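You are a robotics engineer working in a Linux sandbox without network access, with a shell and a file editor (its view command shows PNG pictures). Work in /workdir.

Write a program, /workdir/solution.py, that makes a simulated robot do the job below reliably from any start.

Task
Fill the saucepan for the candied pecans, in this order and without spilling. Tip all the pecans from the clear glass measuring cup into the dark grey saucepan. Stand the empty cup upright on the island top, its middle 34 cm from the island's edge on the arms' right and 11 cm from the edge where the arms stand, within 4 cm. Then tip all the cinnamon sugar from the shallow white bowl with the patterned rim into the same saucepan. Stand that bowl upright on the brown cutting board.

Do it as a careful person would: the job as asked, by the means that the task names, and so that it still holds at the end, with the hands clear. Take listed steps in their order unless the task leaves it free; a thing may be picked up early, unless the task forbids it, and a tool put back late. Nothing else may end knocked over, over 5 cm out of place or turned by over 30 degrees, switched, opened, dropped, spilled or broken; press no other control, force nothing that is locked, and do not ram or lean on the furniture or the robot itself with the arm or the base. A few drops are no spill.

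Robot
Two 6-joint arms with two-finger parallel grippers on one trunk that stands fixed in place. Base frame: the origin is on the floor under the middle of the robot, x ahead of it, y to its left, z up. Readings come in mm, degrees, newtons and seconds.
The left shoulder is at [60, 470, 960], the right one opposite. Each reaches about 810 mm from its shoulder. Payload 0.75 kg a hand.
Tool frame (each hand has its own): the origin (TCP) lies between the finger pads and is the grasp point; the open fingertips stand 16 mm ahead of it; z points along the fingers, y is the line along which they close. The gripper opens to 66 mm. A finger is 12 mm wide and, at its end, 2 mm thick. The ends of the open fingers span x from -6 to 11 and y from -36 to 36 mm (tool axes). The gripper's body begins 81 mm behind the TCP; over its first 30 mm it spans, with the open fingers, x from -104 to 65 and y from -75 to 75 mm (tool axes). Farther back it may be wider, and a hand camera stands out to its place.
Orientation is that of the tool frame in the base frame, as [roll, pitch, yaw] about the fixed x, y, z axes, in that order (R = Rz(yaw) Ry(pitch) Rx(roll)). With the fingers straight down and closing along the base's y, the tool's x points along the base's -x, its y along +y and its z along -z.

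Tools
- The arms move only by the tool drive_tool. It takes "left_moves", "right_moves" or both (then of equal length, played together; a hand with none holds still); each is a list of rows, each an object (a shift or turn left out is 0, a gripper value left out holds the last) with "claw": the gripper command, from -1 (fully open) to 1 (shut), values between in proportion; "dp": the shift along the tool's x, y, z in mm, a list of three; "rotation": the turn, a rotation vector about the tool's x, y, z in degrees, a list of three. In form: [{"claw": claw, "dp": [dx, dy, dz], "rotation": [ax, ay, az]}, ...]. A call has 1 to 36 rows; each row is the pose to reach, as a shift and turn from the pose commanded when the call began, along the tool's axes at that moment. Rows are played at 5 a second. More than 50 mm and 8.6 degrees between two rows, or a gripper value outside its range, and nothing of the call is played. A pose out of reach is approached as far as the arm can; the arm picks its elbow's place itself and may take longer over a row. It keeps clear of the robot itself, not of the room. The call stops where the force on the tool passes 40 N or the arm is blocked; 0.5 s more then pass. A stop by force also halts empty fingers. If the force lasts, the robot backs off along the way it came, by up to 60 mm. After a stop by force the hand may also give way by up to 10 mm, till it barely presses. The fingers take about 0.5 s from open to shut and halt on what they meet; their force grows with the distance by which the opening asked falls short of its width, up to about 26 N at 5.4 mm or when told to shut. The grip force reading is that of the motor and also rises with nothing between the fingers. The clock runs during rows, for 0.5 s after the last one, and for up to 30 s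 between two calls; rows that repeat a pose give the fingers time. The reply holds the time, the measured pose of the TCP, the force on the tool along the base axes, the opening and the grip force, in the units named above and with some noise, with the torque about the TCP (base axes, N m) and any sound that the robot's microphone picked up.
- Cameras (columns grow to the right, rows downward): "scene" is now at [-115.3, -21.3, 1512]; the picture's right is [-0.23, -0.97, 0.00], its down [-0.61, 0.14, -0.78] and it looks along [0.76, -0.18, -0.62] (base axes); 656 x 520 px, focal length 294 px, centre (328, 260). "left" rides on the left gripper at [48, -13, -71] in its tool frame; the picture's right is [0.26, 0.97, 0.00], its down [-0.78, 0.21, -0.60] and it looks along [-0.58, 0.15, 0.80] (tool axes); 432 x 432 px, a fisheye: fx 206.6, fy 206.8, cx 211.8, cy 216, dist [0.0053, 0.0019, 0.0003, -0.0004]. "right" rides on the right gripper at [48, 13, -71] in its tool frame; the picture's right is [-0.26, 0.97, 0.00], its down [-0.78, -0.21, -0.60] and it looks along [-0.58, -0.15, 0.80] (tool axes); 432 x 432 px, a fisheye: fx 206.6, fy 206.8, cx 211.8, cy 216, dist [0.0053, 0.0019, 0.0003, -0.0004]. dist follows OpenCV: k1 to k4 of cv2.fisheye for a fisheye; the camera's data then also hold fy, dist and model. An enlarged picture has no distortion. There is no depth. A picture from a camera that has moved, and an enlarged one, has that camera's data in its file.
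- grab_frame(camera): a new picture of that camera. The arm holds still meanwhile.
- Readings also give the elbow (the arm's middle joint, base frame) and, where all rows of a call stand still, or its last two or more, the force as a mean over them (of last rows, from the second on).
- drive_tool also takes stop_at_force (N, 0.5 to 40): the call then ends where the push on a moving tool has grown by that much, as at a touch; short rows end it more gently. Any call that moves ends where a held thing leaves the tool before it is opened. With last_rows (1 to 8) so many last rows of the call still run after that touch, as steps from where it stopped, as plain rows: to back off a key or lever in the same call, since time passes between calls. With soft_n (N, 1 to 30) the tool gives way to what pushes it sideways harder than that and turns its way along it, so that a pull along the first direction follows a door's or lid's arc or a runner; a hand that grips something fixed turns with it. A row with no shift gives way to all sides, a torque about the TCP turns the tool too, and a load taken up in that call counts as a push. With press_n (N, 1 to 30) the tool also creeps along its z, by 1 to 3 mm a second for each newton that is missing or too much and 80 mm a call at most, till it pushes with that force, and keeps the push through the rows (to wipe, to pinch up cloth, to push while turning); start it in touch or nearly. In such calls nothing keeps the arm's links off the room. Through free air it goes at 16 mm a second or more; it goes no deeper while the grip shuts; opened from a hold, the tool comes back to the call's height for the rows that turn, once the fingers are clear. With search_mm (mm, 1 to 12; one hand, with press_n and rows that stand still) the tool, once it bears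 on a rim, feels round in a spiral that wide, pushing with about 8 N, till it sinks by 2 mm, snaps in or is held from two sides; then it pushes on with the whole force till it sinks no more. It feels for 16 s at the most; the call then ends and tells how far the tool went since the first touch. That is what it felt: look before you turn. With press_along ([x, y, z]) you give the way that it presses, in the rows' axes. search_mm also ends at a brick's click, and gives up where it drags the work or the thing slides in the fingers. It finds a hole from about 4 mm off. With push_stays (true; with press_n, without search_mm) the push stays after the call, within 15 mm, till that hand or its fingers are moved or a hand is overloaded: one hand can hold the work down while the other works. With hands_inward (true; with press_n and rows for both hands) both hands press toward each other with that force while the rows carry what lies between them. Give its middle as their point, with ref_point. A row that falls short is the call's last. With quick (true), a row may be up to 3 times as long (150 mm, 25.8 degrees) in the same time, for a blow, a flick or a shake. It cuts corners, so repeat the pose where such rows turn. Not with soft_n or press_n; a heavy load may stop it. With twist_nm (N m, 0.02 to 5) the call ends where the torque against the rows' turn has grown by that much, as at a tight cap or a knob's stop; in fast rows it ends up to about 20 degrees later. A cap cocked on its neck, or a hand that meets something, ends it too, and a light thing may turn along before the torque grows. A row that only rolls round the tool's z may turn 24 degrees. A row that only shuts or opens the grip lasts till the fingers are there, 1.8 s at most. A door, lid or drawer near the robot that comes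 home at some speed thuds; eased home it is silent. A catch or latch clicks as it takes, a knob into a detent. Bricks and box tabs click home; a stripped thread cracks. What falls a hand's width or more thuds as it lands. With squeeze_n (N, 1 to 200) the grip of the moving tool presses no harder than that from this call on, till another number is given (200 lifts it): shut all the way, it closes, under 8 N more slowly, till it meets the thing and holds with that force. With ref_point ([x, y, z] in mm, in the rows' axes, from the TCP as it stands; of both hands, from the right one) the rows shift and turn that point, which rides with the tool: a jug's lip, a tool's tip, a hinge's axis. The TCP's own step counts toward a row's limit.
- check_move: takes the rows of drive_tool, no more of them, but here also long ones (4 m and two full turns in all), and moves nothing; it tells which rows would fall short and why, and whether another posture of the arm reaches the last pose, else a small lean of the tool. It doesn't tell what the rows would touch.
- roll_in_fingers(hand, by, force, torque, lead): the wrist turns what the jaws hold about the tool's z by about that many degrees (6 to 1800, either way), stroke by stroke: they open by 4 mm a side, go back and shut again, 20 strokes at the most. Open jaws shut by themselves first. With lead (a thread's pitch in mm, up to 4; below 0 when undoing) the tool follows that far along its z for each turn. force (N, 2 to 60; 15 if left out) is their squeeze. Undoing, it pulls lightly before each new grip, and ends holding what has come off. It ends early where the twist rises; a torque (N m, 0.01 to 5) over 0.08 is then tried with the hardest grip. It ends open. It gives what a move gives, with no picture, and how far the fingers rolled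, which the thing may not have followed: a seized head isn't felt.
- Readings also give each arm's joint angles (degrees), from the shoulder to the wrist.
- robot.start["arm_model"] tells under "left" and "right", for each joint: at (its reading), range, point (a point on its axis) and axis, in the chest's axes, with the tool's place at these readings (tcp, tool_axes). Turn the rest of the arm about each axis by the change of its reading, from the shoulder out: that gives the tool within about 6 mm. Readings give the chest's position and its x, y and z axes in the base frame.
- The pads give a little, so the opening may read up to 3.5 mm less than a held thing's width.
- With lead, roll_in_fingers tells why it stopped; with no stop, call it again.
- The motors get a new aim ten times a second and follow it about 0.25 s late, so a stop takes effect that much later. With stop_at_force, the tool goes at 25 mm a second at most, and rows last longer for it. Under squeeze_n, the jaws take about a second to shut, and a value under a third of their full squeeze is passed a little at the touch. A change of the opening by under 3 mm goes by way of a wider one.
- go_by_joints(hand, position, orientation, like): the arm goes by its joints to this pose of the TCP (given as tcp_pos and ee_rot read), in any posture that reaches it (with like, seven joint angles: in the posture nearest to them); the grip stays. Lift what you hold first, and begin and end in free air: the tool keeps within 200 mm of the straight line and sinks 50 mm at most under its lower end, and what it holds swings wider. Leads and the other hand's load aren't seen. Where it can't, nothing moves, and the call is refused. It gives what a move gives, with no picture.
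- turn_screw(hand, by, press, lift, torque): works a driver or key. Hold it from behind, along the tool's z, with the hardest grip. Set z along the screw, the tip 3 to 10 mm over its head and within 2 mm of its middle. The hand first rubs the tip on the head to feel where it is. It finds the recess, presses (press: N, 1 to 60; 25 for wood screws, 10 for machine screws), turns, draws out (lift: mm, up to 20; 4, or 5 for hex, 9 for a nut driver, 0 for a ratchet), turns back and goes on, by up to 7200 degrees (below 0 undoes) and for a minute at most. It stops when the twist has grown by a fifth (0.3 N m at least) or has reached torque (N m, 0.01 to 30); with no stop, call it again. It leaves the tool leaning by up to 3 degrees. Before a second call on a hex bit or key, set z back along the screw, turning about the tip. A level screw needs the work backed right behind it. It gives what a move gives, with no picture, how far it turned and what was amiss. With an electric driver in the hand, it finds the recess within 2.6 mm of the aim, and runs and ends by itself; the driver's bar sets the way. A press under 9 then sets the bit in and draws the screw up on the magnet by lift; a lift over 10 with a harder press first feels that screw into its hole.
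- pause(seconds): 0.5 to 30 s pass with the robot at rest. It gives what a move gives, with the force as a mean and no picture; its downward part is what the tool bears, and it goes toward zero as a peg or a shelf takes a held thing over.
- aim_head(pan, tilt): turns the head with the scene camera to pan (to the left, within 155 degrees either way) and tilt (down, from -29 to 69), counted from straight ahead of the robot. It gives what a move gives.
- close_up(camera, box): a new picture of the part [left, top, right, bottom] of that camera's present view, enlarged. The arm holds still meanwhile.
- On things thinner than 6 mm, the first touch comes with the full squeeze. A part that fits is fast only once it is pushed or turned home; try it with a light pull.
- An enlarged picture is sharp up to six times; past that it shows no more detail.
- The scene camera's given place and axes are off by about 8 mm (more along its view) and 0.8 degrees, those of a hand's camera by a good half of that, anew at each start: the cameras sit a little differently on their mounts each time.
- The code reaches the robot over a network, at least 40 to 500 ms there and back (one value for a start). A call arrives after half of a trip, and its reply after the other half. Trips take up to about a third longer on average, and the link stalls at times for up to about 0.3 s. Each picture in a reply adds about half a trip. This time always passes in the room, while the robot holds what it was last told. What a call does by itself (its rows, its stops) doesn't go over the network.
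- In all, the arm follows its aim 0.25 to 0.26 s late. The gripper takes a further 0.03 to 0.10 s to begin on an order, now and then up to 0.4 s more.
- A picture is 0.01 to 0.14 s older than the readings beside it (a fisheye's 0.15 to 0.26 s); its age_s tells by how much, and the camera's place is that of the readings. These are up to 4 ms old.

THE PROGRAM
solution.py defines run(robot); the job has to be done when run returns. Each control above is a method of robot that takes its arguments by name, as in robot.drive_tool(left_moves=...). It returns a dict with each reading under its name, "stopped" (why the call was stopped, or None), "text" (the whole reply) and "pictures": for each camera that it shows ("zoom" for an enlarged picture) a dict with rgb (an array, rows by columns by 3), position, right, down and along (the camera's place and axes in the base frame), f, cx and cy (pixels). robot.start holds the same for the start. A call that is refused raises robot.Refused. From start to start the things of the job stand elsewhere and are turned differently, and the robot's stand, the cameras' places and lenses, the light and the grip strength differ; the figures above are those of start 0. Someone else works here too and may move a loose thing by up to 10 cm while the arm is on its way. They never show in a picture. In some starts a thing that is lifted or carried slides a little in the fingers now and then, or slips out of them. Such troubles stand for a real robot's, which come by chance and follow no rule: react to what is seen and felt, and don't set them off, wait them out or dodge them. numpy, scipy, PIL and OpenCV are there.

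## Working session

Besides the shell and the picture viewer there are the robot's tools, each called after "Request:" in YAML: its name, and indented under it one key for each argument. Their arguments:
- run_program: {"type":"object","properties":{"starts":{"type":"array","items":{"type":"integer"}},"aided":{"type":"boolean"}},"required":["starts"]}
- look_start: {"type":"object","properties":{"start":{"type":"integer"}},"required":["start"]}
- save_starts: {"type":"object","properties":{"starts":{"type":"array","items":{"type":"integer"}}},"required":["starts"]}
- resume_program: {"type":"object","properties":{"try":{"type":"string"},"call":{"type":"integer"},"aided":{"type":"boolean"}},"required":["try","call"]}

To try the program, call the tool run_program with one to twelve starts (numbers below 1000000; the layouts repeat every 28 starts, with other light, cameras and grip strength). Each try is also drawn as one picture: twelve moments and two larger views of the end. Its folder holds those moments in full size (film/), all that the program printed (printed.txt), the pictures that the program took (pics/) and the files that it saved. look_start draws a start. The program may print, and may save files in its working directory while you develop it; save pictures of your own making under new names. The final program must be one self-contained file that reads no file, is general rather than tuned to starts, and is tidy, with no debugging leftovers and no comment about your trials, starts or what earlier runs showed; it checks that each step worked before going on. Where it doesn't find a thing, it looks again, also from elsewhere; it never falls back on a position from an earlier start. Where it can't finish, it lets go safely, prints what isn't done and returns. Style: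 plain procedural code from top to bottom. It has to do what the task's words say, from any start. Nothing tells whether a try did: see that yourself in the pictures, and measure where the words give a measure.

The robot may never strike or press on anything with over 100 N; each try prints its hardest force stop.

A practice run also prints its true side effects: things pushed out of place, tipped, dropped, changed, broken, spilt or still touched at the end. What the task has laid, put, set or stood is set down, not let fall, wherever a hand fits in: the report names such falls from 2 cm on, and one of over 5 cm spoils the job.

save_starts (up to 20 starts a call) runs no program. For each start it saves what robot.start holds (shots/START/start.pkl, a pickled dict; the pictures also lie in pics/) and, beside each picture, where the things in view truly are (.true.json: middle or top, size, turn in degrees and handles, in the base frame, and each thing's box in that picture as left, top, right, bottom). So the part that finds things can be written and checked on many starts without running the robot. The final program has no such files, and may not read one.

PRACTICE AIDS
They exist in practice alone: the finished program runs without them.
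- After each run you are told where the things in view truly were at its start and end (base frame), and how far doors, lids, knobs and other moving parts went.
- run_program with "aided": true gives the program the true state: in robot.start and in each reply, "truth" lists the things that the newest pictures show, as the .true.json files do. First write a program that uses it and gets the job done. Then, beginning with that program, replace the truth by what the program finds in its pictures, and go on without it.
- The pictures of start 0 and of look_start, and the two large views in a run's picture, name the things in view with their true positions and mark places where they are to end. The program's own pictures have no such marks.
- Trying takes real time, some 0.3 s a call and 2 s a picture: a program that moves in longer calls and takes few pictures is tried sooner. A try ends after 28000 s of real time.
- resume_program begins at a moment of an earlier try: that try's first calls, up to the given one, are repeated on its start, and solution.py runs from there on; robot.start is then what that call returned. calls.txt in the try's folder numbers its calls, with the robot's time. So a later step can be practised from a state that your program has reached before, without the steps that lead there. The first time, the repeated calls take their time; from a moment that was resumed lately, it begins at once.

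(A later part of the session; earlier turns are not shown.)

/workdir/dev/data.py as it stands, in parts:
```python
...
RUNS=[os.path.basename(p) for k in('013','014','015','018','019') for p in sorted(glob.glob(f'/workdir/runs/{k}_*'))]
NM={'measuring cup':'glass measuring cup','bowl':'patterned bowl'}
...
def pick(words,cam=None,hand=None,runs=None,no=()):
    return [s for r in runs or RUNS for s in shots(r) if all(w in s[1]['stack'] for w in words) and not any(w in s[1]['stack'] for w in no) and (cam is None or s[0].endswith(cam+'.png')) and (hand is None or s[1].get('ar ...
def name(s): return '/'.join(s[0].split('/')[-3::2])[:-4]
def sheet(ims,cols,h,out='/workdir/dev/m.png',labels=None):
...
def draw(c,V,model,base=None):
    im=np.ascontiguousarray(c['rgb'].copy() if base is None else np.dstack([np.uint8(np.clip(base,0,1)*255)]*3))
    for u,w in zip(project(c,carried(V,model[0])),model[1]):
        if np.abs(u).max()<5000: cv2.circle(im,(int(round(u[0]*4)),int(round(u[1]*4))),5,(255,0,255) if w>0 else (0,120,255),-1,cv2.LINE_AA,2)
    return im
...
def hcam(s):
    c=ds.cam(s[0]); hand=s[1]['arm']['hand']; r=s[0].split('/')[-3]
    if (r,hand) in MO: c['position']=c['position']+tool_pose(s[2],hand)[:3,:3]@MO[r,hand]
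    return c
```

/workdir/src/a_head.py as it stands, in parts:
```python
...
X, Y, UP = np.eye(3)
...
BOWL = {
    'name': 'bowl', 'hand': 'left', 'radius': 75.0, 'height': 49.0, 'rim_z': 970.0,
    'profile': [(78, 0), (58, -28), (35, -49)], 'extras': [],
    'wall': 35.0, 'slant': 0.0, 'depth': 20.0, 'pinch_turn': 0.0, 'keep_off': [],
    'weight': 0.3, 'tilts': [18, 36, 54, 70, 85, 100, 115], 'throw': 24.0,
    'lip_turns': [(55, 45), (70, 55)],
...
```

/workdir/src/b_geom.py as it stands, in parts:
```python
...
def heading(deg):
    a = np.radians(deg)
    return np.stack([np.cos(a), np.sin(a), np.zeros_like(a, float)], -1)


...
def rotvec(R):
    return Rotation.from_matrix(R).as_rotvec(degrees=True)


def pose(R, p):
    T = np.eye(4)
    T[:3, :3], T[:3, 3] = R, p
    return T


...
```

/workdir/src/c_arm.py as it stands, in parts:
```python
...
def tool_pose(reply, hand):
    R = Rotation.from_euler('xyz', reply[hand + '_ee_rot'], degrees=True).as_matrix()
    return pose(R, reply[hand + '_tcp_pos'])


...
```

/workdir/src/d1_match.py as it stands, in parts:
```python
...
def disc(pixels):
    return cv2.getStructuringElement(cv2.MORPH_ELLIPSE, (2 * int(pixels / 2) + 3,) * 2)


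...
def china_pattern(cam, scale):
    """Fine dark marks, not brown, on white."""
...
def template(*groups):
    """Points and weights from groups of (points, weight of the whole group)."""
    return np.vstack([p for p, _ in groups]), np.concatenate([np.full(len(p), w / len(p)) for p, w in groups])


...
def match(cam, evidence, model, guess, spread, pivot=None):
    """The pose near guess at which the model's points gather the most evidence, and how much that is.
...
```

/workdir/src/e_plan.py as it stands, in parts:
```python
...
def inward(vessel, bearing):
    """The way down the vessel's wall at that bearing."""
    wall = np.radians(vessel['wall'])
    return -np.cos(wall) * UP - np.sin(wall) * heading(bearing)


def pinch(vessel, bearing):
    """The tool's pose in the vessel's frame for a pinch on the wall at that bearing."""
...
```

```bash
cd /workdir; cat dev/data.py dev/t8.py dev/t9.py dev/epi.py dev/mk.sh dev/ds.py
```

```text
"""all pictures of aided runs with what was true"""
import sys,glob,os,pickle; sys.path.insert(0,'/workdir/dev')
import ds,numpy as np
for f in ('a_head','b_geom','c_arm','e_plan'): exec(open(f'/workdir/src/{f}.py').read())
np.set_printoptions(suppress=True,linewidth=220,precision=2)
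RUNS=[os.path.basename(p) for k in('013','014','015','018','019') for p in sorted(glob.glob(f'/workdir/runs/{k}_*'))]
NM={'measuring cup':'glass measuring cup','bowl':'patterned bowl'}
def true_pose(S,v):
    t=S[NM[v['name']]]
    if v is CUP or v['name']=='measuring cup': return pose(turn(UP,t['yaw']+180),np.array([*t['centre'][:2],1008.])+18*heading(t['yaw']))
    return pose(np.eye(3),[*t['centre'][:2],t['foot_top_z'][0]+49])
def true_pan(S):
    t=S['saucepan']; return np.array([*t['centre'][:2],1006.])-88.5*heading(t['yaw'])
_C={}
def shots(r):
    if r not in _C: _C[r]=ds.shots(r)
    return _C[r]
def pick(words,cam=None,hand=None,runs=None,no=()):
    return [s for r in runs or RUNS for s in shots(r) if all(w in s[1]['stack'] for w in words) and not any(w in s[1]['stack'] for w in no) and (cam is None or s[0].endswith(cam+'.png')) and (hand is None or s[1].get('arm',{}).get('hand')==hand)]
def name(s): return '/'.join(s[0].split('/')[-3::2])[:-4]
def sheet(ims,cols,h,out='/workdir/dev/m.png',labels=None):
    import cv2
    ims=[cv2.resize(i if i.ndim==3 else np.dstack([i]*3),(int(i.shape[1]*h/i.shape[0]),h),interpolation=cv2.INTER_AREA) for i in ims]
    w=max(i.shape[1] for i in ims); W=np.zeros((h*((len(ims)+cols-1)//cols),w*cols,3),np.uint8)
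    for k,i in enumerate(ims):
        i=np.ascontiguousarray(i)
        if labels: cv2.putText(i,labels[k],(2,11),0,0.36,(0,0,0),3); cv2.putText(i,labels[k],(2,11),0,0.36,(255,255,0),1)
        W[k//cols*h:k//cols*h+h,k%cols*w:k%cols*w+i.shape[1]]=i
    cv2.imwrite(out,W[:,:,::-1])
for f in sorted(glob.glob('/workdir/src/d*.py')): exec(open(f).read())
def draw(c,V,model,base=None):
    im=np.ascontiguousarray(c['rgb'].copy() if base is None else np.dstack([np.uint8(np.clip(base,0,1)*255)]*3))
    for u,w in zip(project(c,carried(V,model[0])),model[1]):
        if np.abs(u).max()<5000: cv2.circle(im,(int(round(u[0]*4)),int(round(u[1]*4))),5,(255,0,255) if w>0 else (0,120,255),-1,cv2.LINE_AA,2)
    return im
def tilt_of(V): return np.degrees(np.arccos(np.clip(V[2,2],-1,1)))
MO=pickle.load(open('/workdir/dev/mounts.pkl','rb'))
def hcam(s):
    c=ds.cam(s[0]); hand=s[1]['arm']['hand']; r=s[0].split('/')[-3]
    if (r,hand) in MO: c['position']=c['position']+tool_pose(s[2],hand)[:3,:3]@MO[r,hand]
    return c
from data import *
def tips(cam,T,w,TIP):
    red=blurred(cam['rgb'][...,0].astype(np.float32),0.7)
    out=[]
    for side in(-1,1):
        tip,root=project(cam,carried(T,[(TIP[0],side*(w+TIP[1]),TIP[2]),(0,side*(w+12),-10)]))
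        rows,cols=np.indices(red.shape)
        near=np.hypot(cols-tip[0],rows-tip[1])<38
        dark=np.percentile(red[np.hypot(cols-root[0],rows-root[1])<30],20); light=np.percentile(red[near],70)
        mask=cv2.morphologyEx(np.uint8(near&(red<np.sqrt(dark*light))),cv2.MORPH_OPEN,np.ones((2,2)))
        n,labels,stats,_=cv2.connectedComponentsWithStats(mask)
        P=np.argwhere(labels==1+stats[1:,4].argmax())[:,::-1]
        out.append(P[(P@unit(tip-root)).argmax()])
    return np.array(out,float)
D=[]
for r in RUNS:
    L=pickle.load(open(f'/workdir/runs/{r}/log.pkl','rb'))[0]
    for hand in('left','right'):
        c=ds.cam(f'/workdir/runs/{r}/pics/000_{hand}.png'); T=tool_pose(L,hand); w=L[hand+'_gripper_width']/2
        D.append((r,hand,c,T,w,tips(c,T,w,(6,1,16))))
def solve(c,T,w,U,TIP):
    f=lambda d:(project(c,carried(T,np.array([(TIP[0],s*(w+TIP[1]),TIP[2]) for s in(-1,1)])-d))-U).ravel()
    r=least_squares(f,np.zeros(3)); return r.x,np.linalg.norm(r.fun)
for TIP in((6,1,16),(6,0,16),(7,0,16)):
  for hand in('left','right'):
    A=np.array([[*x,e] for x,e in(solve(*d[2:],TIP) for d in D if d[1]==hand)])
    print(TIP,hand,'mean',A.mean(0),'std',A.std(0),'max',np.abs(A).max(0))
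pickle.dump({(d[0],d[1]):solve(*d[2:],(6,1,16))[0] for d in D},open('mounts.pkl','wb'))
ims=[]
for d in D[:80:2][:20]+D[1:80:2][:20]:
    im=d[2]['rgb'].copy()
    for u in d[5]: cv2.circle(im,tuple(int(x) for x in u),2,(255,0,255),-1)
    ims.append(im[120:240,100:340])
sheet(ims,8,115)
bad=[d for d in D if solve(*d[2:],(7.5,0,16))[1]>1.5]
ims=[]
for d in bad:
    print(d[:2],solve(*d[2:],(7.5,0,16))); im=d[2]['rgb'].copy()
    for u in d[5]: cv2.circle(im,tuple(int(x) for x in u),2,(255,0,255),-1)
    ims.append(im)
sheet(ims,3,432)
pickle.dump({(d[0],d[1]):solve(*d[2:],(7.5,0,16))[0] for d in D},open('mounts.pkl','wb'))
from data import *
import sys
v,hand,ev,M=((CUP,'right',glass_edges,cup_template()),(BOWL,'left',china_pattern,bowl_template()))[int(sys.argv[1])]
out=[]
def arc(r,z,a,b,n=24): return r*heading(np.linspace(a,b,n))+z*UP
def held_cup_template(b):
    return template((arc(55.5,-2.5,b-15,b+75),0.6),(arc(55.5,2,b+10,b+75),-0.25),(arc(55,-7,b+10,b+75),-0.25),(arc(41,-89,b+5,b+95),0.4),(arc(46,-97,b+5,b+95),-0.3))
for r in RUNS[int(sys.argv[2])::int(sys.argv[3])]:
  line=r
  for s in pick(['measure_grip'],hand,hand,[r]):
    h=s[1]['arm']['hold']
    if h is None: continue
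    c=hcam(s); T=tool_pose(s[2],hand); G=pinch(v,h['bearing']); W=T@np.linalg.inv(G)
    b=h['bearing']; down=inward(v,b); al=heading(b-90); F=W@pose(np.c_[al,np.cross(down,al),down],G[:3,3])
    if v is CUP: M=held_cup_template(b)
    V,sc=match(c,ev,M,W,[0,2.5,22,12,35,3] if v is CUP else [0,10,22,12,35,8],F)
    g=np.linalg.inv(V)@T; D=np.linalg.inv(F)@V@np.linalg.inv(W)@F
    rv=rotvec(D[:3,:3]); t=s[3][NM[v['name']]]
    line+=' |%.2f d%.0f y%.0f h%.0f t%.0f s%.0f'%(sc,-g[2,3]/np.cos(np.radians(v['wall'])),D[1,3],rv[0],rv[1],rv[2])
    out.append((sc,draw(c,V,M)[:300,:330],name(s)+' %.2f'%sc,draw(c,V,(np.zeros((0,3)),[]),ev(c,c['f']/np.linalg.norm(W[:3,3]-c['position'])))[:300,:330]))
  print(line)
out.sort(key=lambda x:x[0]); o=out[:9]+out[9::len(out)//9][:9]
sheet([i for x in o for i in (x[1],x[3])],6,270,labels=[l for x in o for l in(x[2],'')])


import pickle as _pk, sys as _sys, traceback as _tb
SEEN={}
LOG=[]
class _Rec:
    def __init__(s,r): s._r=r; s.start=r.start; s.Refused=r.Refused; s.n=0; s._note('start',{},r.start,[])
    def _note(s,name,k,rep,stack):
        for t in rep.get('truth',[]) or []:
            if 'centre' in t: SEEN[t['name']]=t
        d={a:b for a,b in rep.items() if a not in('pictures','text','arm_model')}
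        d.update(n=s.n,call=name,stack=stack,args={a:(b if 'moves' not in a else len(b)) for a,b in k.items()},pics=list(rep.get('pictures',{}) or {}),text=rep['text'][:0] if not rep.get('stopped') and 'sound' not in rep['text'] else rep['text'][:1500])
        f=_sys._getframe(1)
        while f:
            if 'arm' in f.f_locals and isinstance(f.f_locals['arm'],dict):
                a=f.f_locals['arm']; d['arm']={x:(dict(a[x],vessel=a[x]['vessel']['name']) if x=='hold' and a[x] else a[x]) for x in('hand','aim','sag','goal','hold')}; break
            f=f.f_back
        LOG.append(d)
    def __getattr__(s,name):
        def f(**k):
            rep=getattr(s._r,name)(**k); s.n+=1
            s._note(name,k,rep,[x.name for x in _tb.extract_stack()[:-1] if x.filename==__file__][2:]); return rep
        return f
_run=run
def run(robot):
    try: _run(_Rec(robot))
    finally: _pk.dump(LOG,open('log.pkl','wb'))
#!/bin/bash
cd /workdir
case $1 in
stub) cat src/a_head.py src/b_geom.py src/c_arm.py dev/d_stub.py src/e_plan.py src/f_task.py dev/epi.py > solution.py;;
dev) cat src/*.py dev/epi.py > solution.py;;
final) cat src/*.py > solution.py;;
esac
python3 -m py_compile solution.py && wc -l solution.py
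import sys,glob,os,pickle,json,numpy as np,cv2
sys.path.insert(0,'/workdir/dev')
def cam(p):
    c=json.load(open(p.replace('.png','.json')))
    for k in('position','right','down','along'): c[k]=np.array(c[k],float)
    c['rgb']=cv2.imread(p)[:,:,::-1].copy(); return c
def shots(run):
    """[(png, log entry, last full reading, truth by name)]"""
    L=pickle.load(open(f'/workdir/runs/{run}/log.pkl','rb'))
    P=[p for p in sorted(glob.glob(f'/workdir/runs/{run}/pics/*.png')) if not os.path.basename(p).startswith('000')]
    out=[]; S={}; now=None; i=0
    for d in L:
        for t in d.get('truth') or []:
            if 'centre' in t: S[t['name']]=t
        if 'left_tcp_pos' in d: now=d
        if d['call'] in('grab_frame','close_up') and i<len(P):
            out.append((P[i],d,now,dict(S))); i+=1
    return out
def pick(run,*words,cam=None):
    return [s for s in shots(run) if all(w in s[1]['stack'] for w in words) and (cam is None or s[0].endswith(cam+'.png'))]
if __name__=='__main__':
    print(' '.join(s[0] for s in pick(sys.argv[1],*sys.argv[3:],cam=sys.argv[2] if sys.argv[2]!='-' else None)))
```

View /workdir/start0/pics/000_scene.png

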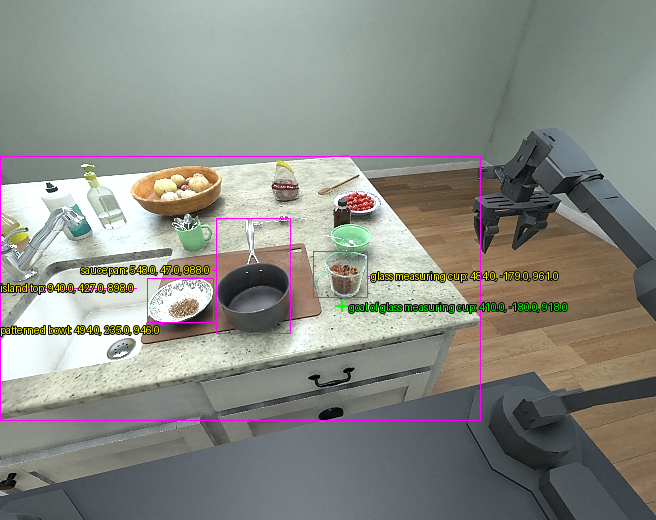

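```bash
cd /workdir/dev; time python3 t9.py 1 0 5 2>&1 | tail -12
```

```text
013_start0 |0.47 d7 y-3 h-2 t3 s1 |0.44 d8 y-3 h-1 t3 s1 |0.45 d7 y-3 h-2 t3 s1 |0.45 d7 y-3 h-2 t3 s1 |0.45 d6 y-3 h-2 t3 s1 |0.32 d-1 y-5 h-4 t1 s-1 |0.40 d12 y-3 h-1 t4 s0 |0.44 d3 y-4 h-3 t3 s0
014_start2 |0.45 d4 y-2 h-2 t3 s2 |0.45 d6 y-1 h-2 t3 s3 |0.45 d3 y-2 h-2 t3 s2 |0.44 d6 y-2 h-2 t2 s3 |0.45 d5 y-2 h-2 t3 s3 |0.34 d1 y-2 h-1 t-0 s2 |0.41 d4 y-0 h0 t2 s4 |0.45 d1 y-2 h-1 t1 s3
014_start7 |0.45 d17 y-5 h0 t-0 s-2 |0.42 d16 y-4 h3 t-1 s-3 |0.42 d17 y-4 h3 t-0 s-3 |0.35 d26 y-3 h5 t4 s-2 |0.42 d18 y-4 h4 t-0 s-3 |0.27 d-4 y-4 h-1 t-4 s-3 |0.36 d5 y-2 h1 t-1 s-1 |0.43 d16 y-4 h2 t-1 s-3
015_start14 |0.45 d7 y-1 h-4 t-1 s5 |0.44 d8 y1 h2 t-1 s3 |0.44 d11 y1 h2 t-2 s4 |0.42 d10 y1 h2 t-2 s4 |0.42 d9 y1 h2 t-2 s4 |0.44 d9 y1 h2 t-2 s4 |0.45 d16 y-1 h3 t-1 s1 |0.43 d7 y1 h-2 t-6 s2
015_start19 |0.48 d4 y-4 h-1 t5 s5 |0.49 d4 y-4 h-0 t5 s5 |0.45 d4 y-4 h-0 t5 s5 |0.47 d4 y-4 h-0 t5 s5 |0.47 d4 y-4 h-1 t5 s5 |0.40 d8 y-3 h0 t5 s5 |0.44 d5 y-3 h-0 t5 s5 |0.48 d4 y-4 h-0 t2 s5
018_start10 |0.44 d7 y-2 h-4 t-2 s5 |0.44 d8 y-2 h-3 t-2 s5 |0.45 d11 y-2 h-2 t-2 s5 |0.44 d10 y-2 h-3 t-2 s5 |0.46 d11 y-1 h-3 t-2 s5 |0.42 d12 y-1 h-2 t-3 s6 |0.43 d1 y0 h-5 t-2 s8 |0.47 d4 y-2 h-5 t-2 s6
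019_start25 |0.45 d14 y-6 h-1 t1 s2 |0.45 d9 y-1 h2 t1 s6 |0.44 d14 y-4 h3 t0 s3 |0.44 d10 y-1 h2 t1 s6 |0.45 d16 y-4 h3 t1 s4 |0.22 d15 y-1 h-2 t9 s7 |0.43 d8 y-1 h2 t1 s6 |0.46 d9 y-1 h2 t0 s6
019_start30 |0.45 d2 y-4 h-2 t4 s3 |0.46 d10 y-6 h-0 t4 s-0 |0.43 d9 y-5 h-0 t4 s1 |0.46 d9 y-5 h-1 t4 s2 |0.44 d7 y-5 h-1 t5 s2 |0.22 d36 y4 h-11 t12 s8
019_start45 |0.44 d5 y-4 h1 t12 s2 |0.44 d6 y-4 h2 t12 s3 |0.44 d7 y-4 h3 t12 s3 |0.43 d8 y-3 h2 t12 s3 |0.42 d6 y-4 h2 t12 s3 |0.25 d9 y-3 h0 t16 s6 |0.46 d6 y-4 h2 t12 s3 |0.44 d6 y-4 h2 t12 s3
real	0m30.413s
user	0m33.049s
sys	0m4.962s
```

View /workdir/dev/m.png

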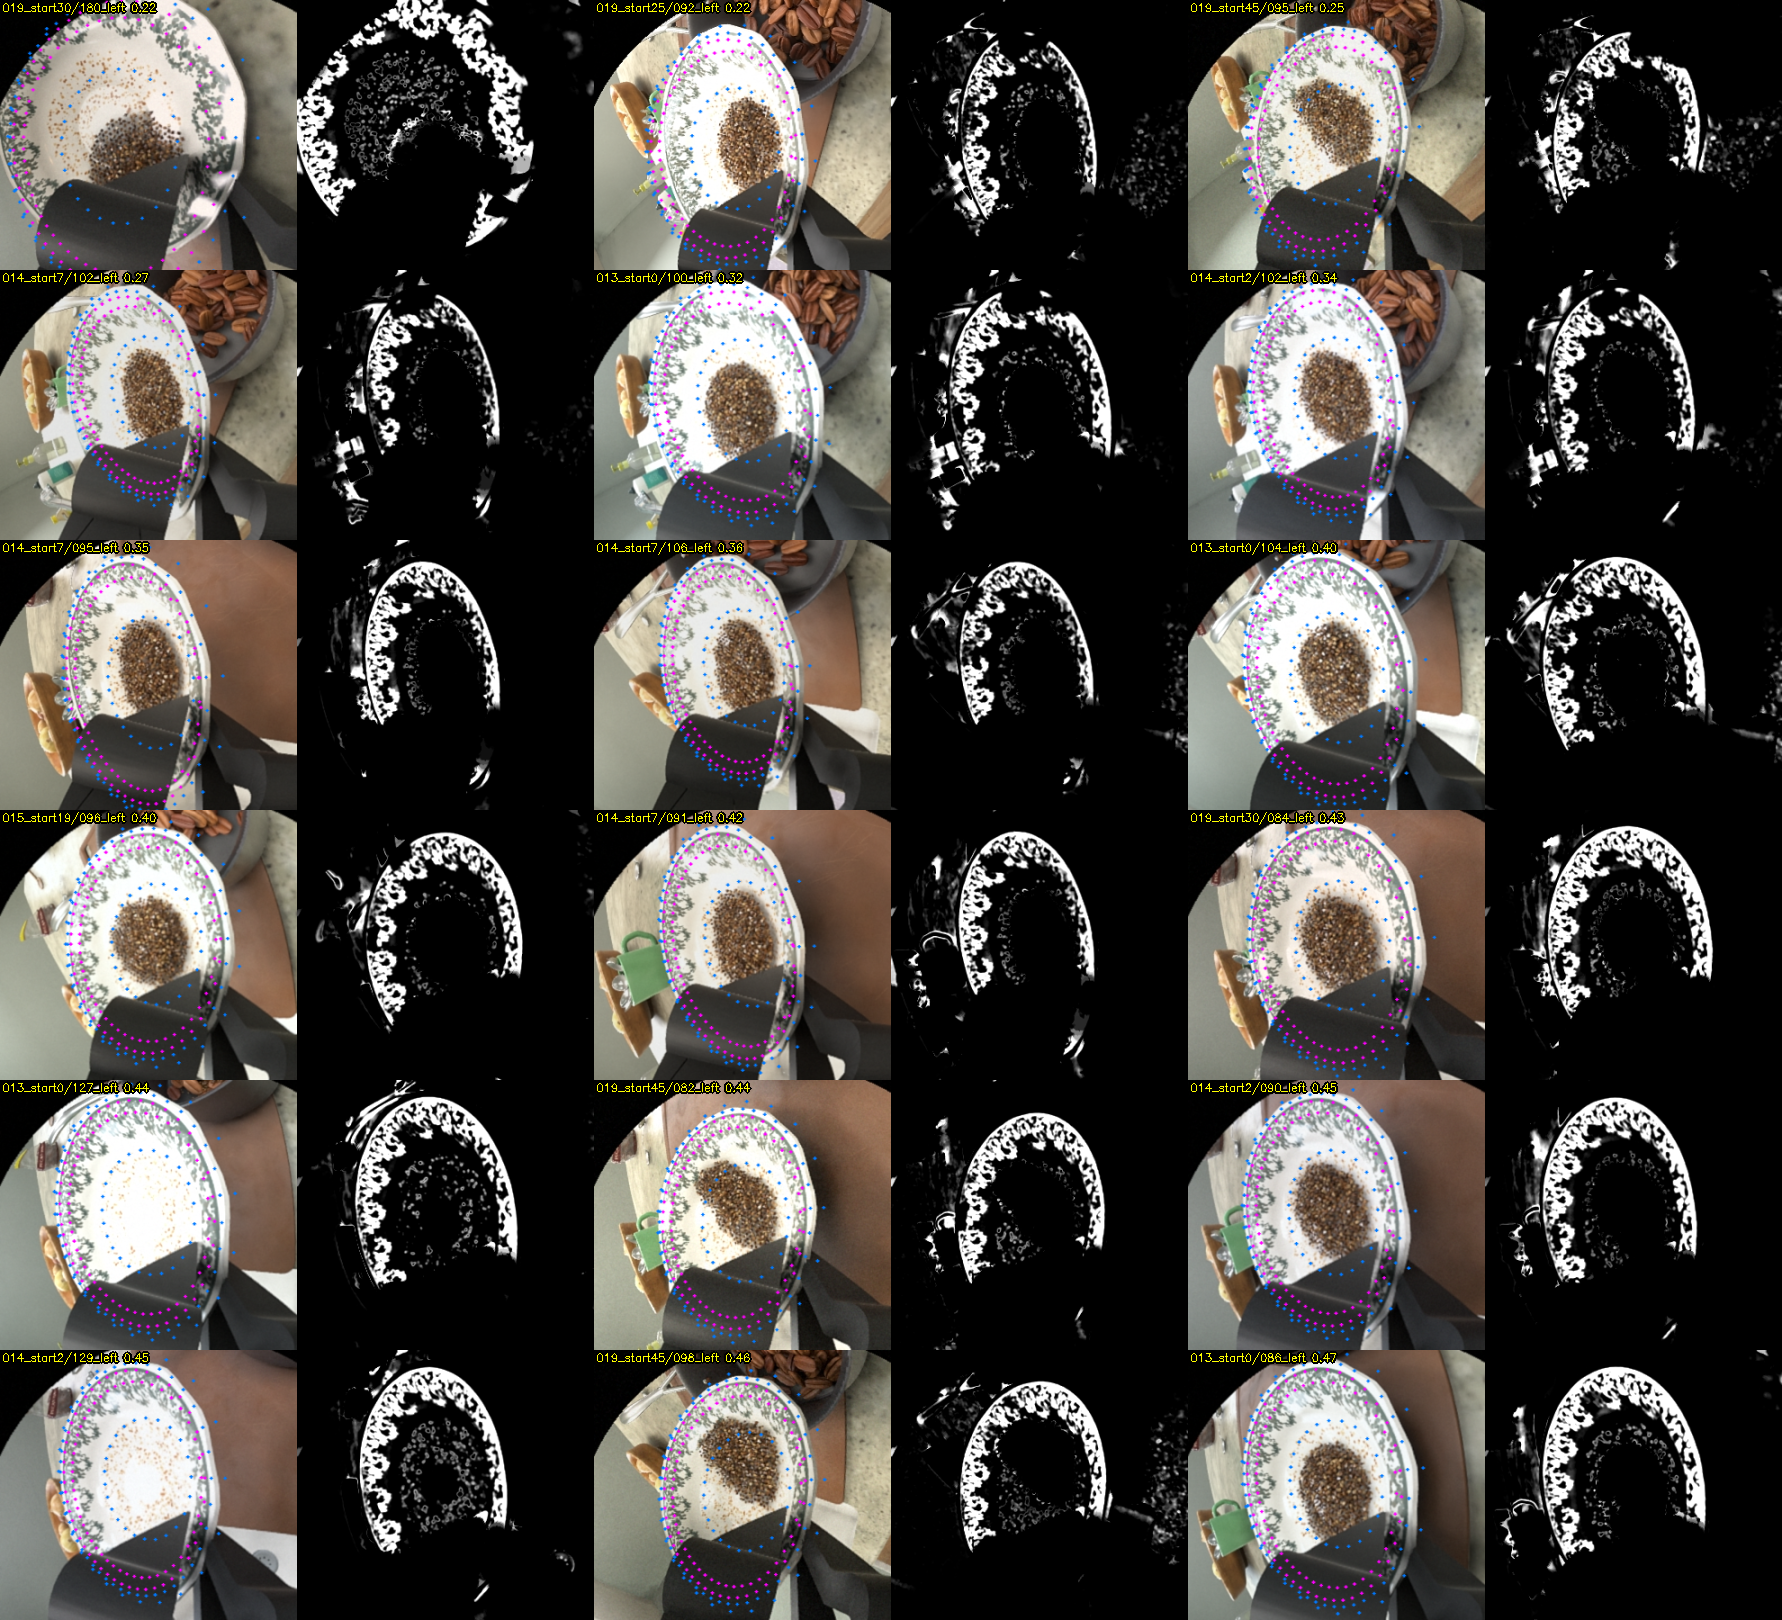

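```bash
cd /workdir/dev; cat > t10.py <<'EOF'
from data import *
import sys
v,hand=BOWL,'left'
def arc(r,z,a,b,n=24): return r*heading(np.linspace(a,b,n))+z*UP
def filled(cam,scale): return cv2.morphologyEx(china_pattern(cam,scale),cv2.MORPH_CLOSE,disc(float(sys.argv[3])*scale))
def tpl(b):
    return template((arc(71.3,-3.7,b+50,b+310,40),0.6),(arc(66,-10,b+50,b+310,30),0.4),(arc(74.8,-0.5,b+50,b+310,40),-0.6),(arc(78,0,b+50,b+310,20),-0.2),(arc(47,-33,b+50,b+310,20),-0.2))
out=[]
for r in RUNS[int(sys.argv[1])::int(sys.argv[2])]:
  line=r
  for s in pick(['measure_grip'],hand,hand,[r]):
    h=s[1]['arm']['hold']
    if h is None: continue
    c=hcam(s); T=tool_pose(s[2],hand); G=pinch(v,h['bearing']); W=T@np.linalg.inv(G)
    b=h['bearing']; down=inward(v,b); al=heading(b-90); F=W@pose(np.c_[al,np.cross(down,al),down],G[:3,3])
    M=tpl(b)
    V,sc=match(c,filled,M,W,[0,8,22,12,35,8],F)
    g=np.linalg.inv(V)@T; D=np.linalg.inv(F)@V@np.linalg.inv(W)@F
    rv=rotvec(D[:3,:3]); t=s[3][NM[v['name']]]
    line+=' |%.2f d%.0f y%.0f h%.0f t%.0f s%.0f'%(sc,-g[2,3]/np.cos(np.radians(v['wall'])),D[1,3],rv[0],rv[1],rv[2])
    out.append((sc,draw(c,V,M)[:300,:330],name(s)+' %.2f'%sc,draw(c,V,(np.zeros((0,3)),[]),filled(c,c['f']/np.linalg.norm(W[:3,3]-c['position'])))[:300,:330]))
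  print(line)
out.sort(key=lambda x:x[0]); o=out[:3]+out[3::len(out)//3][:3]
sheet([i for x in o for i in (x[1],x[3])],4,420,labels=[l for x in o for l in(x[2],'')])
EOF
time python3 t10.py 0 5 2.5
```

```text
013_start0 |0.59 d8 y-1 h-2 t3 s2 |0.57 d10 y1 h-1 t3 s3 |0.51 d17 y3 h1 t6 s5 |0.53 d13 y4 h-1 t7 s6 |0.58 d3 y4 h-2 t4 s6 |0.31 d12 y-8 h-1 t1 s-3 |0.50 d5 y5 h-2 t5 s7 |0.58 d9 y1 h-1 t4 s3
014_start2 |0.58 d8 y-1 h-2 t2 s3 |0.55 d5 y3 h-2 t2 s6 |0.54 d7 y2 h-1 t3 s5 |0.58 d4 y3 h-2 t3 s6 |0.57 d3 y3 h-2 t3 s6 |0.40 d1 y4 h-0 t-0 s6 |0.51 d2 y5 h0 t2 s8 |0.60 d0 y3 h-1 t1 s7
014_start7 |0.53 d10 y0 h-2 t-1 s1 |0.51 d9 y2 h1 t-1 s2 |0.48 d10 y3 h1 t0 s2 |0.46 d14 y3 h2 t2 s2 |0.52 d9 y2 h1 t-1 s1 |0.30 d-3 y-2 h-0 t-6 s-1 |0.51 d9 y2 h2 t-1 s2 |0.58 d8 y2 h0 t-1 s1
015_start14 |0.60 d14 y4 h-2 t-2 s8 |0.62 d13 y3 h3 t-2 s5 |0.61 d14 y4 h3 t-2 s5 |0.53 d12 y5 h2 t-1 s6 |0.55 d11 y5 h2 t-1 s7 |0.58 d10 y5 h2 t-2 s7 |0.58 d11 y3 h2 t-2 s5 |0.61 d9 y4 h-2 t-6 s4
015_start19 |0.60 d11 y-1 h1 t4 s6 |0.61 d11 y-1 h1 t4 s6 |0.50 d15 y-0 h-0 t8 s7 |0.53 d18 y1 h2 t8 s8 |0.60 d10 y1 h1 t5 s8 |0.50 d9 y-0 h1 t5 s8 |0.58 d11 y-1 h1 t4 s7 |0.59 d11 y-2 h2 t1 s6
018_start10 |0.59 d12 y-2 h-3 t-2 s6 |0.57 d14 y-1 h-2 t-3 s5 |0.58 d12 y-0 h-3 t-2 s6 |0.54 d13 y-0 h-3 t-2 s7 |0.65 d13 y1 h-3 t-2 s6 |0.52 d11 y0 h-3 t-3 s8 |0.67 d11 y1 h-2 t-2 s8 |0.64 d9 y-2 h-4 t-2 s7
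019_start25 |0.59 d12 y-0 h-2 t1 s7 |0.60 d14 y-0 h3 t0 s6 |0.51 d12 y1 h2 t2 s7 |0.57 d11 y1 h2 t2 s7 |0.62 d11 y2 h2 t1 s8 |0.31 d20 y-0 h-1 t8 s8 |0.62 d16 y-2 h3 t0 s5 |0.65 d13 y2 h2 t1 s8
019_start30 |0.57 d8 y-3 h-1 t4 s3 |0.60 d9 y-2 h-1 t4 s3 |0.51 d9 y2 h-2 t9 s8 |0.62 d5 y1 h-1 t4 s7 |0.58 d5 y1 h-1 t5 s6 |0.29 d39 y5 h-11 t10 s8
019_start45 |0.58 d8 y1 h3 t12 s6 |0.55 d9 y1 h4 t12 s7 |0.47 d11 y1 h5 t12 s7 |0.51 d13 y-2 h3 t11 s4 |0.52 d9 y1 h4 t12 s7 |0.31 d31 y6 h10 t14 s6 |0.59 d6 y-0 h3 t11 s7 |0.52 d4 y1 h3 t12 s8
real	0m25.920s
user	0m29.767s
sys	0m3.736s
```

View /workdir/dev/m.png

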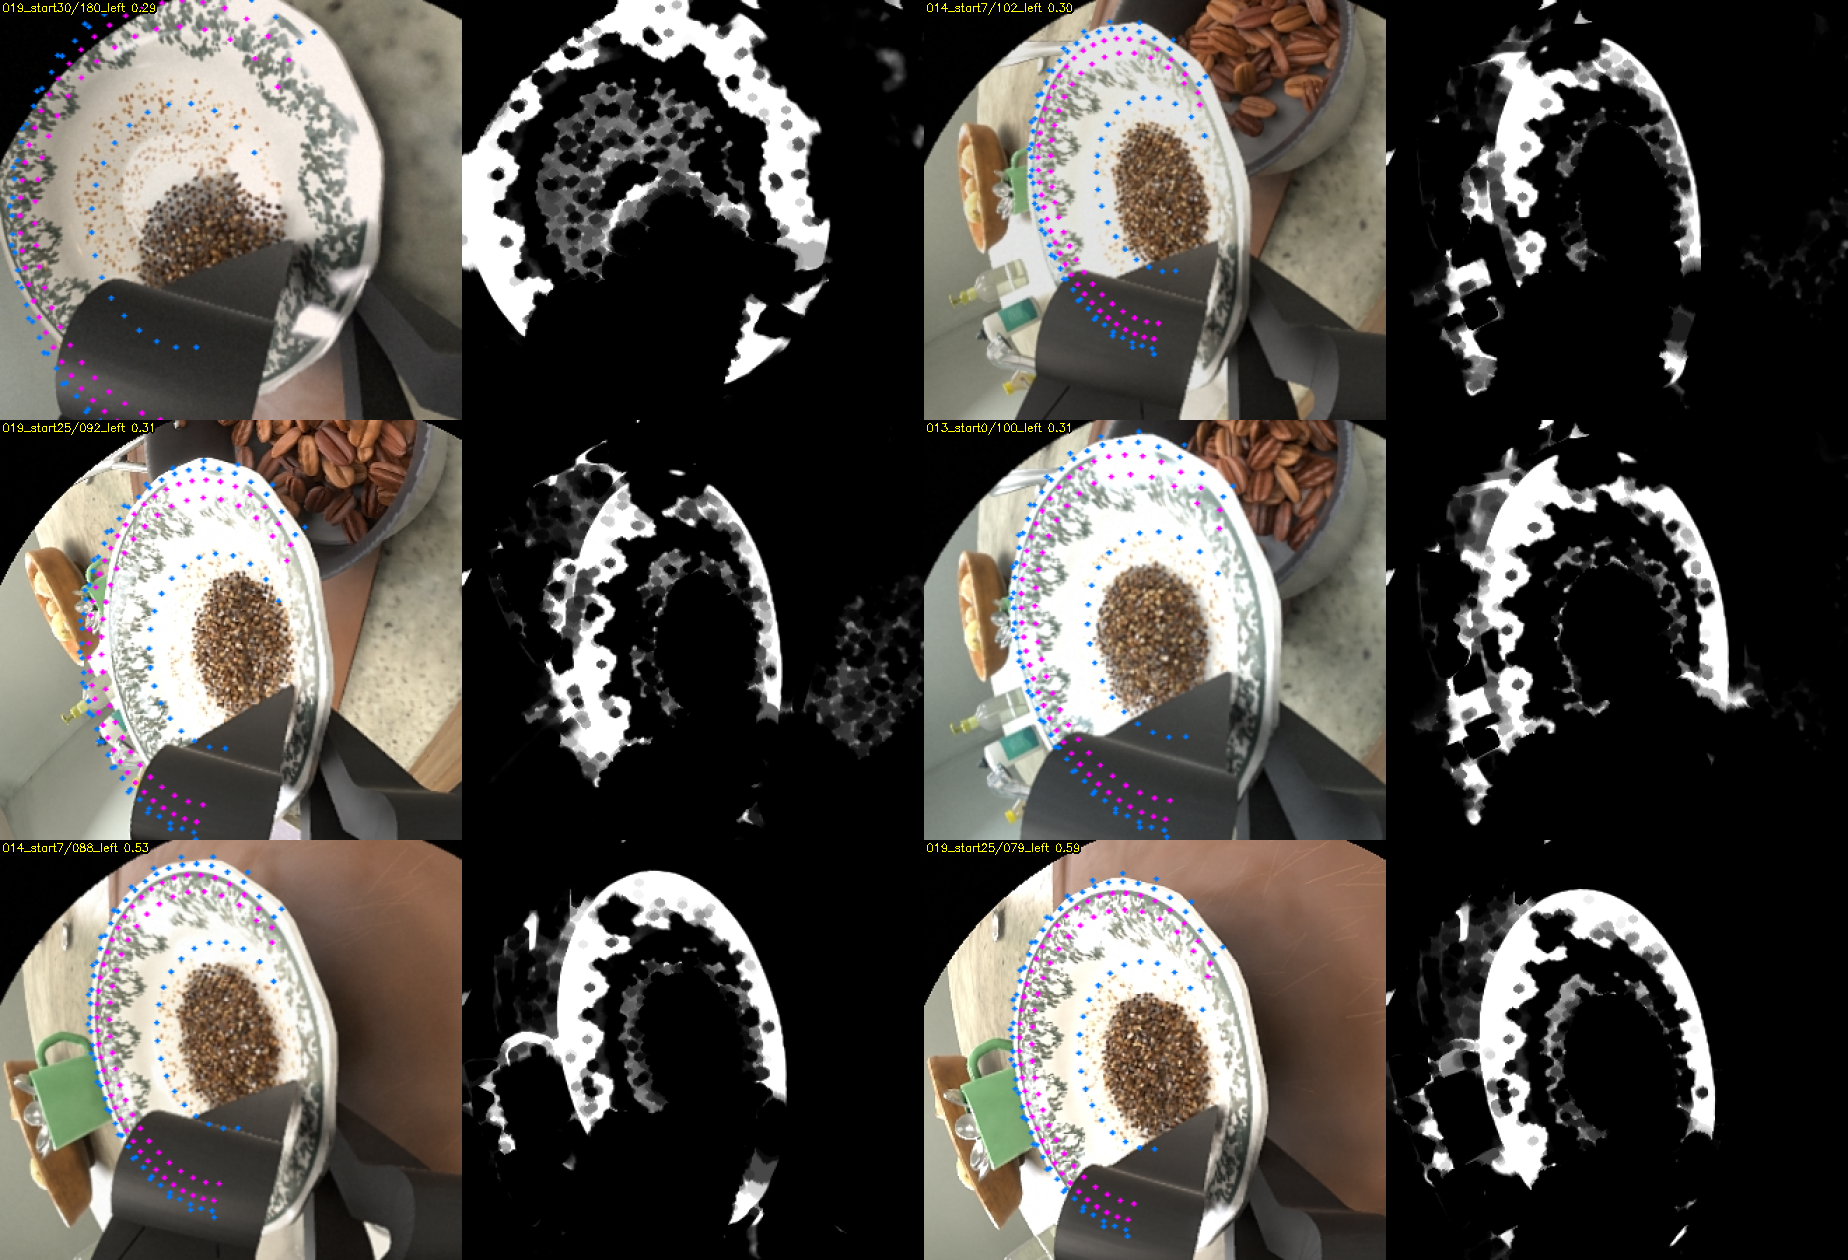

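```bash
cd /workdir/dev; sed -i 's/b+50,b+310/b+5,b+205/g' t10.py; time python3 t10.py 0 5 1.0
```

```text
013_start0 |0.76 d10 y-5 h-2 t2 s-0 |0.70 d5 y-5 h-3 t1 s-0 |0.71 d10 y-5 h-2 t2 s0 |0.73 d10 y-5 h-2 t2 s0 |0.73 d11 y-4 h-2 t3 s0 |0.49 d0 y-6 h-4 t-1 s-1 |0.56 d11 y-4 h-2 t3 s1 |0.71 d5 y-5 h-3 t2 s-0
014_start2 |0.73 d15 y-3 h-0 t3 s2 |0.71 d15 y-3 h-0 t3 s2 |0.73 d4 y-3 h-3 t1 s2 |0.71 d13 y-3 h-1 t3 s2 |0.72 d14 y-3 h-0 t3 s2 |0.49 d2 y-3 h-1 t-2 s2 |0.60 d12 y-2 h1 t2 s3 |0.72 d-1 y-3 h-2 t-0 s2
014_start7 |0.68 d13 y-5 h-2 t-2 s-2 |0.66 d7 y-3 h0 t-3 s-1 |0.65 d6 y-3 h0 t-2 s-1 |0.66 d5 y-3 h-0 t-3 s-1 |0.66 d7 y-3 h0 t-3 s-1 |0.34 d18 y-1 h-1 t8 s1 |0.56 d15 y-3 h2 t-1 s-1 |0.69 d3 y-3 h-2 t-3 s-1
015_start14 |0.74 d15 y-3 h-2 t-3 s3 |0.71 d11 y-1 h2 t-3 s2 |0.69 d15 y-2 h3 t-3 s2 |0.65 d15 y-1 h3 t-3 s2 |0.66 d15 y-2 h3 t-3 s2 |0.65 d9 y-1 h1 t-3 s3 |0.66 d19 y-2 h4 t-2 s1 |0.67 d9 y-1 h-2 t-8 s0
015_start19 |0.73 d5 y-6 h-1 t3 s3 |0.75 d5 y-5 h-1 t3 s3 |0.71 d5 y-6 h-1 t3 s3 |0.73 d6 y-6 h-1 t3 s4 |0.72 d6 y-5 h-1 t3 s4 |0.56 d22 y-4 h4 t4 s4 |0.62 d8 y-5 h-1 t3 s4 |0.74 d5 y-5 h-1 t1 s5
018_start10 |0.73 d7 y-4 h-5 t-3 s4 |0.71 d14 y-3 h-2 t-3 s5 |0.69 d16 y-3 h-2 t-3 s4 |0.72 d6 y-3 h-5 t-5 s5 |0.72 d10 y-3 h-4 t-3 s4 |0.63 d11 y-3 h-3 t-4 s6 |0.71 d14 y-3 h-2 t-2 s5 |0.73 d12 y-4 h-3 t-3 s4
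019_start25 |0.70 d11 y-6 h-3 t-0 s4 |0.67 d11 y-4 h1 t-1 s4 |0.65 d11 y-4 h2 t-1 s4 |0.65 d12 y-4 h2 t-1 s4 |0.64 d13 y-4 h2 t-1 s4 |0.29 d4 y-1 h-6 t5 s7 |0.61 d13 y-4 h2 t-1 s5 |0.69 d11 y-5 h1 t-2 s4
019_start30 |0.74 d-1 y-6 h-4 t2 s2 |0.75 d0 y-6 h-4 t2 s2 |0.72 d-0 y-6 h-4 t2 s2 |0.75 d-0 y-6 h-4 t2 s2 |0.73 d-0 y-6 h-3 t3 s2 |0.37 d43 y0 h-11 t15 s7
019_start45 |0.69 d1 y-5 h-0 t10 s2 |0.67 d2 y-5 h1 t10 s4 |0.66 d1 y-5 h1 t10 s3 |0.65 d16 y-3 h4 t11 s3 |0.63 d1 y-5 h1 t10 s4 |0.47 d-3 y-6 h-1 t11 s3 |0.75 d2 y-4 h1 t10 s5 |0.66 d11 y-4 h3 t11 s4
real	0m33.591s
user	0m36.720s
sys	0m4.546s
```

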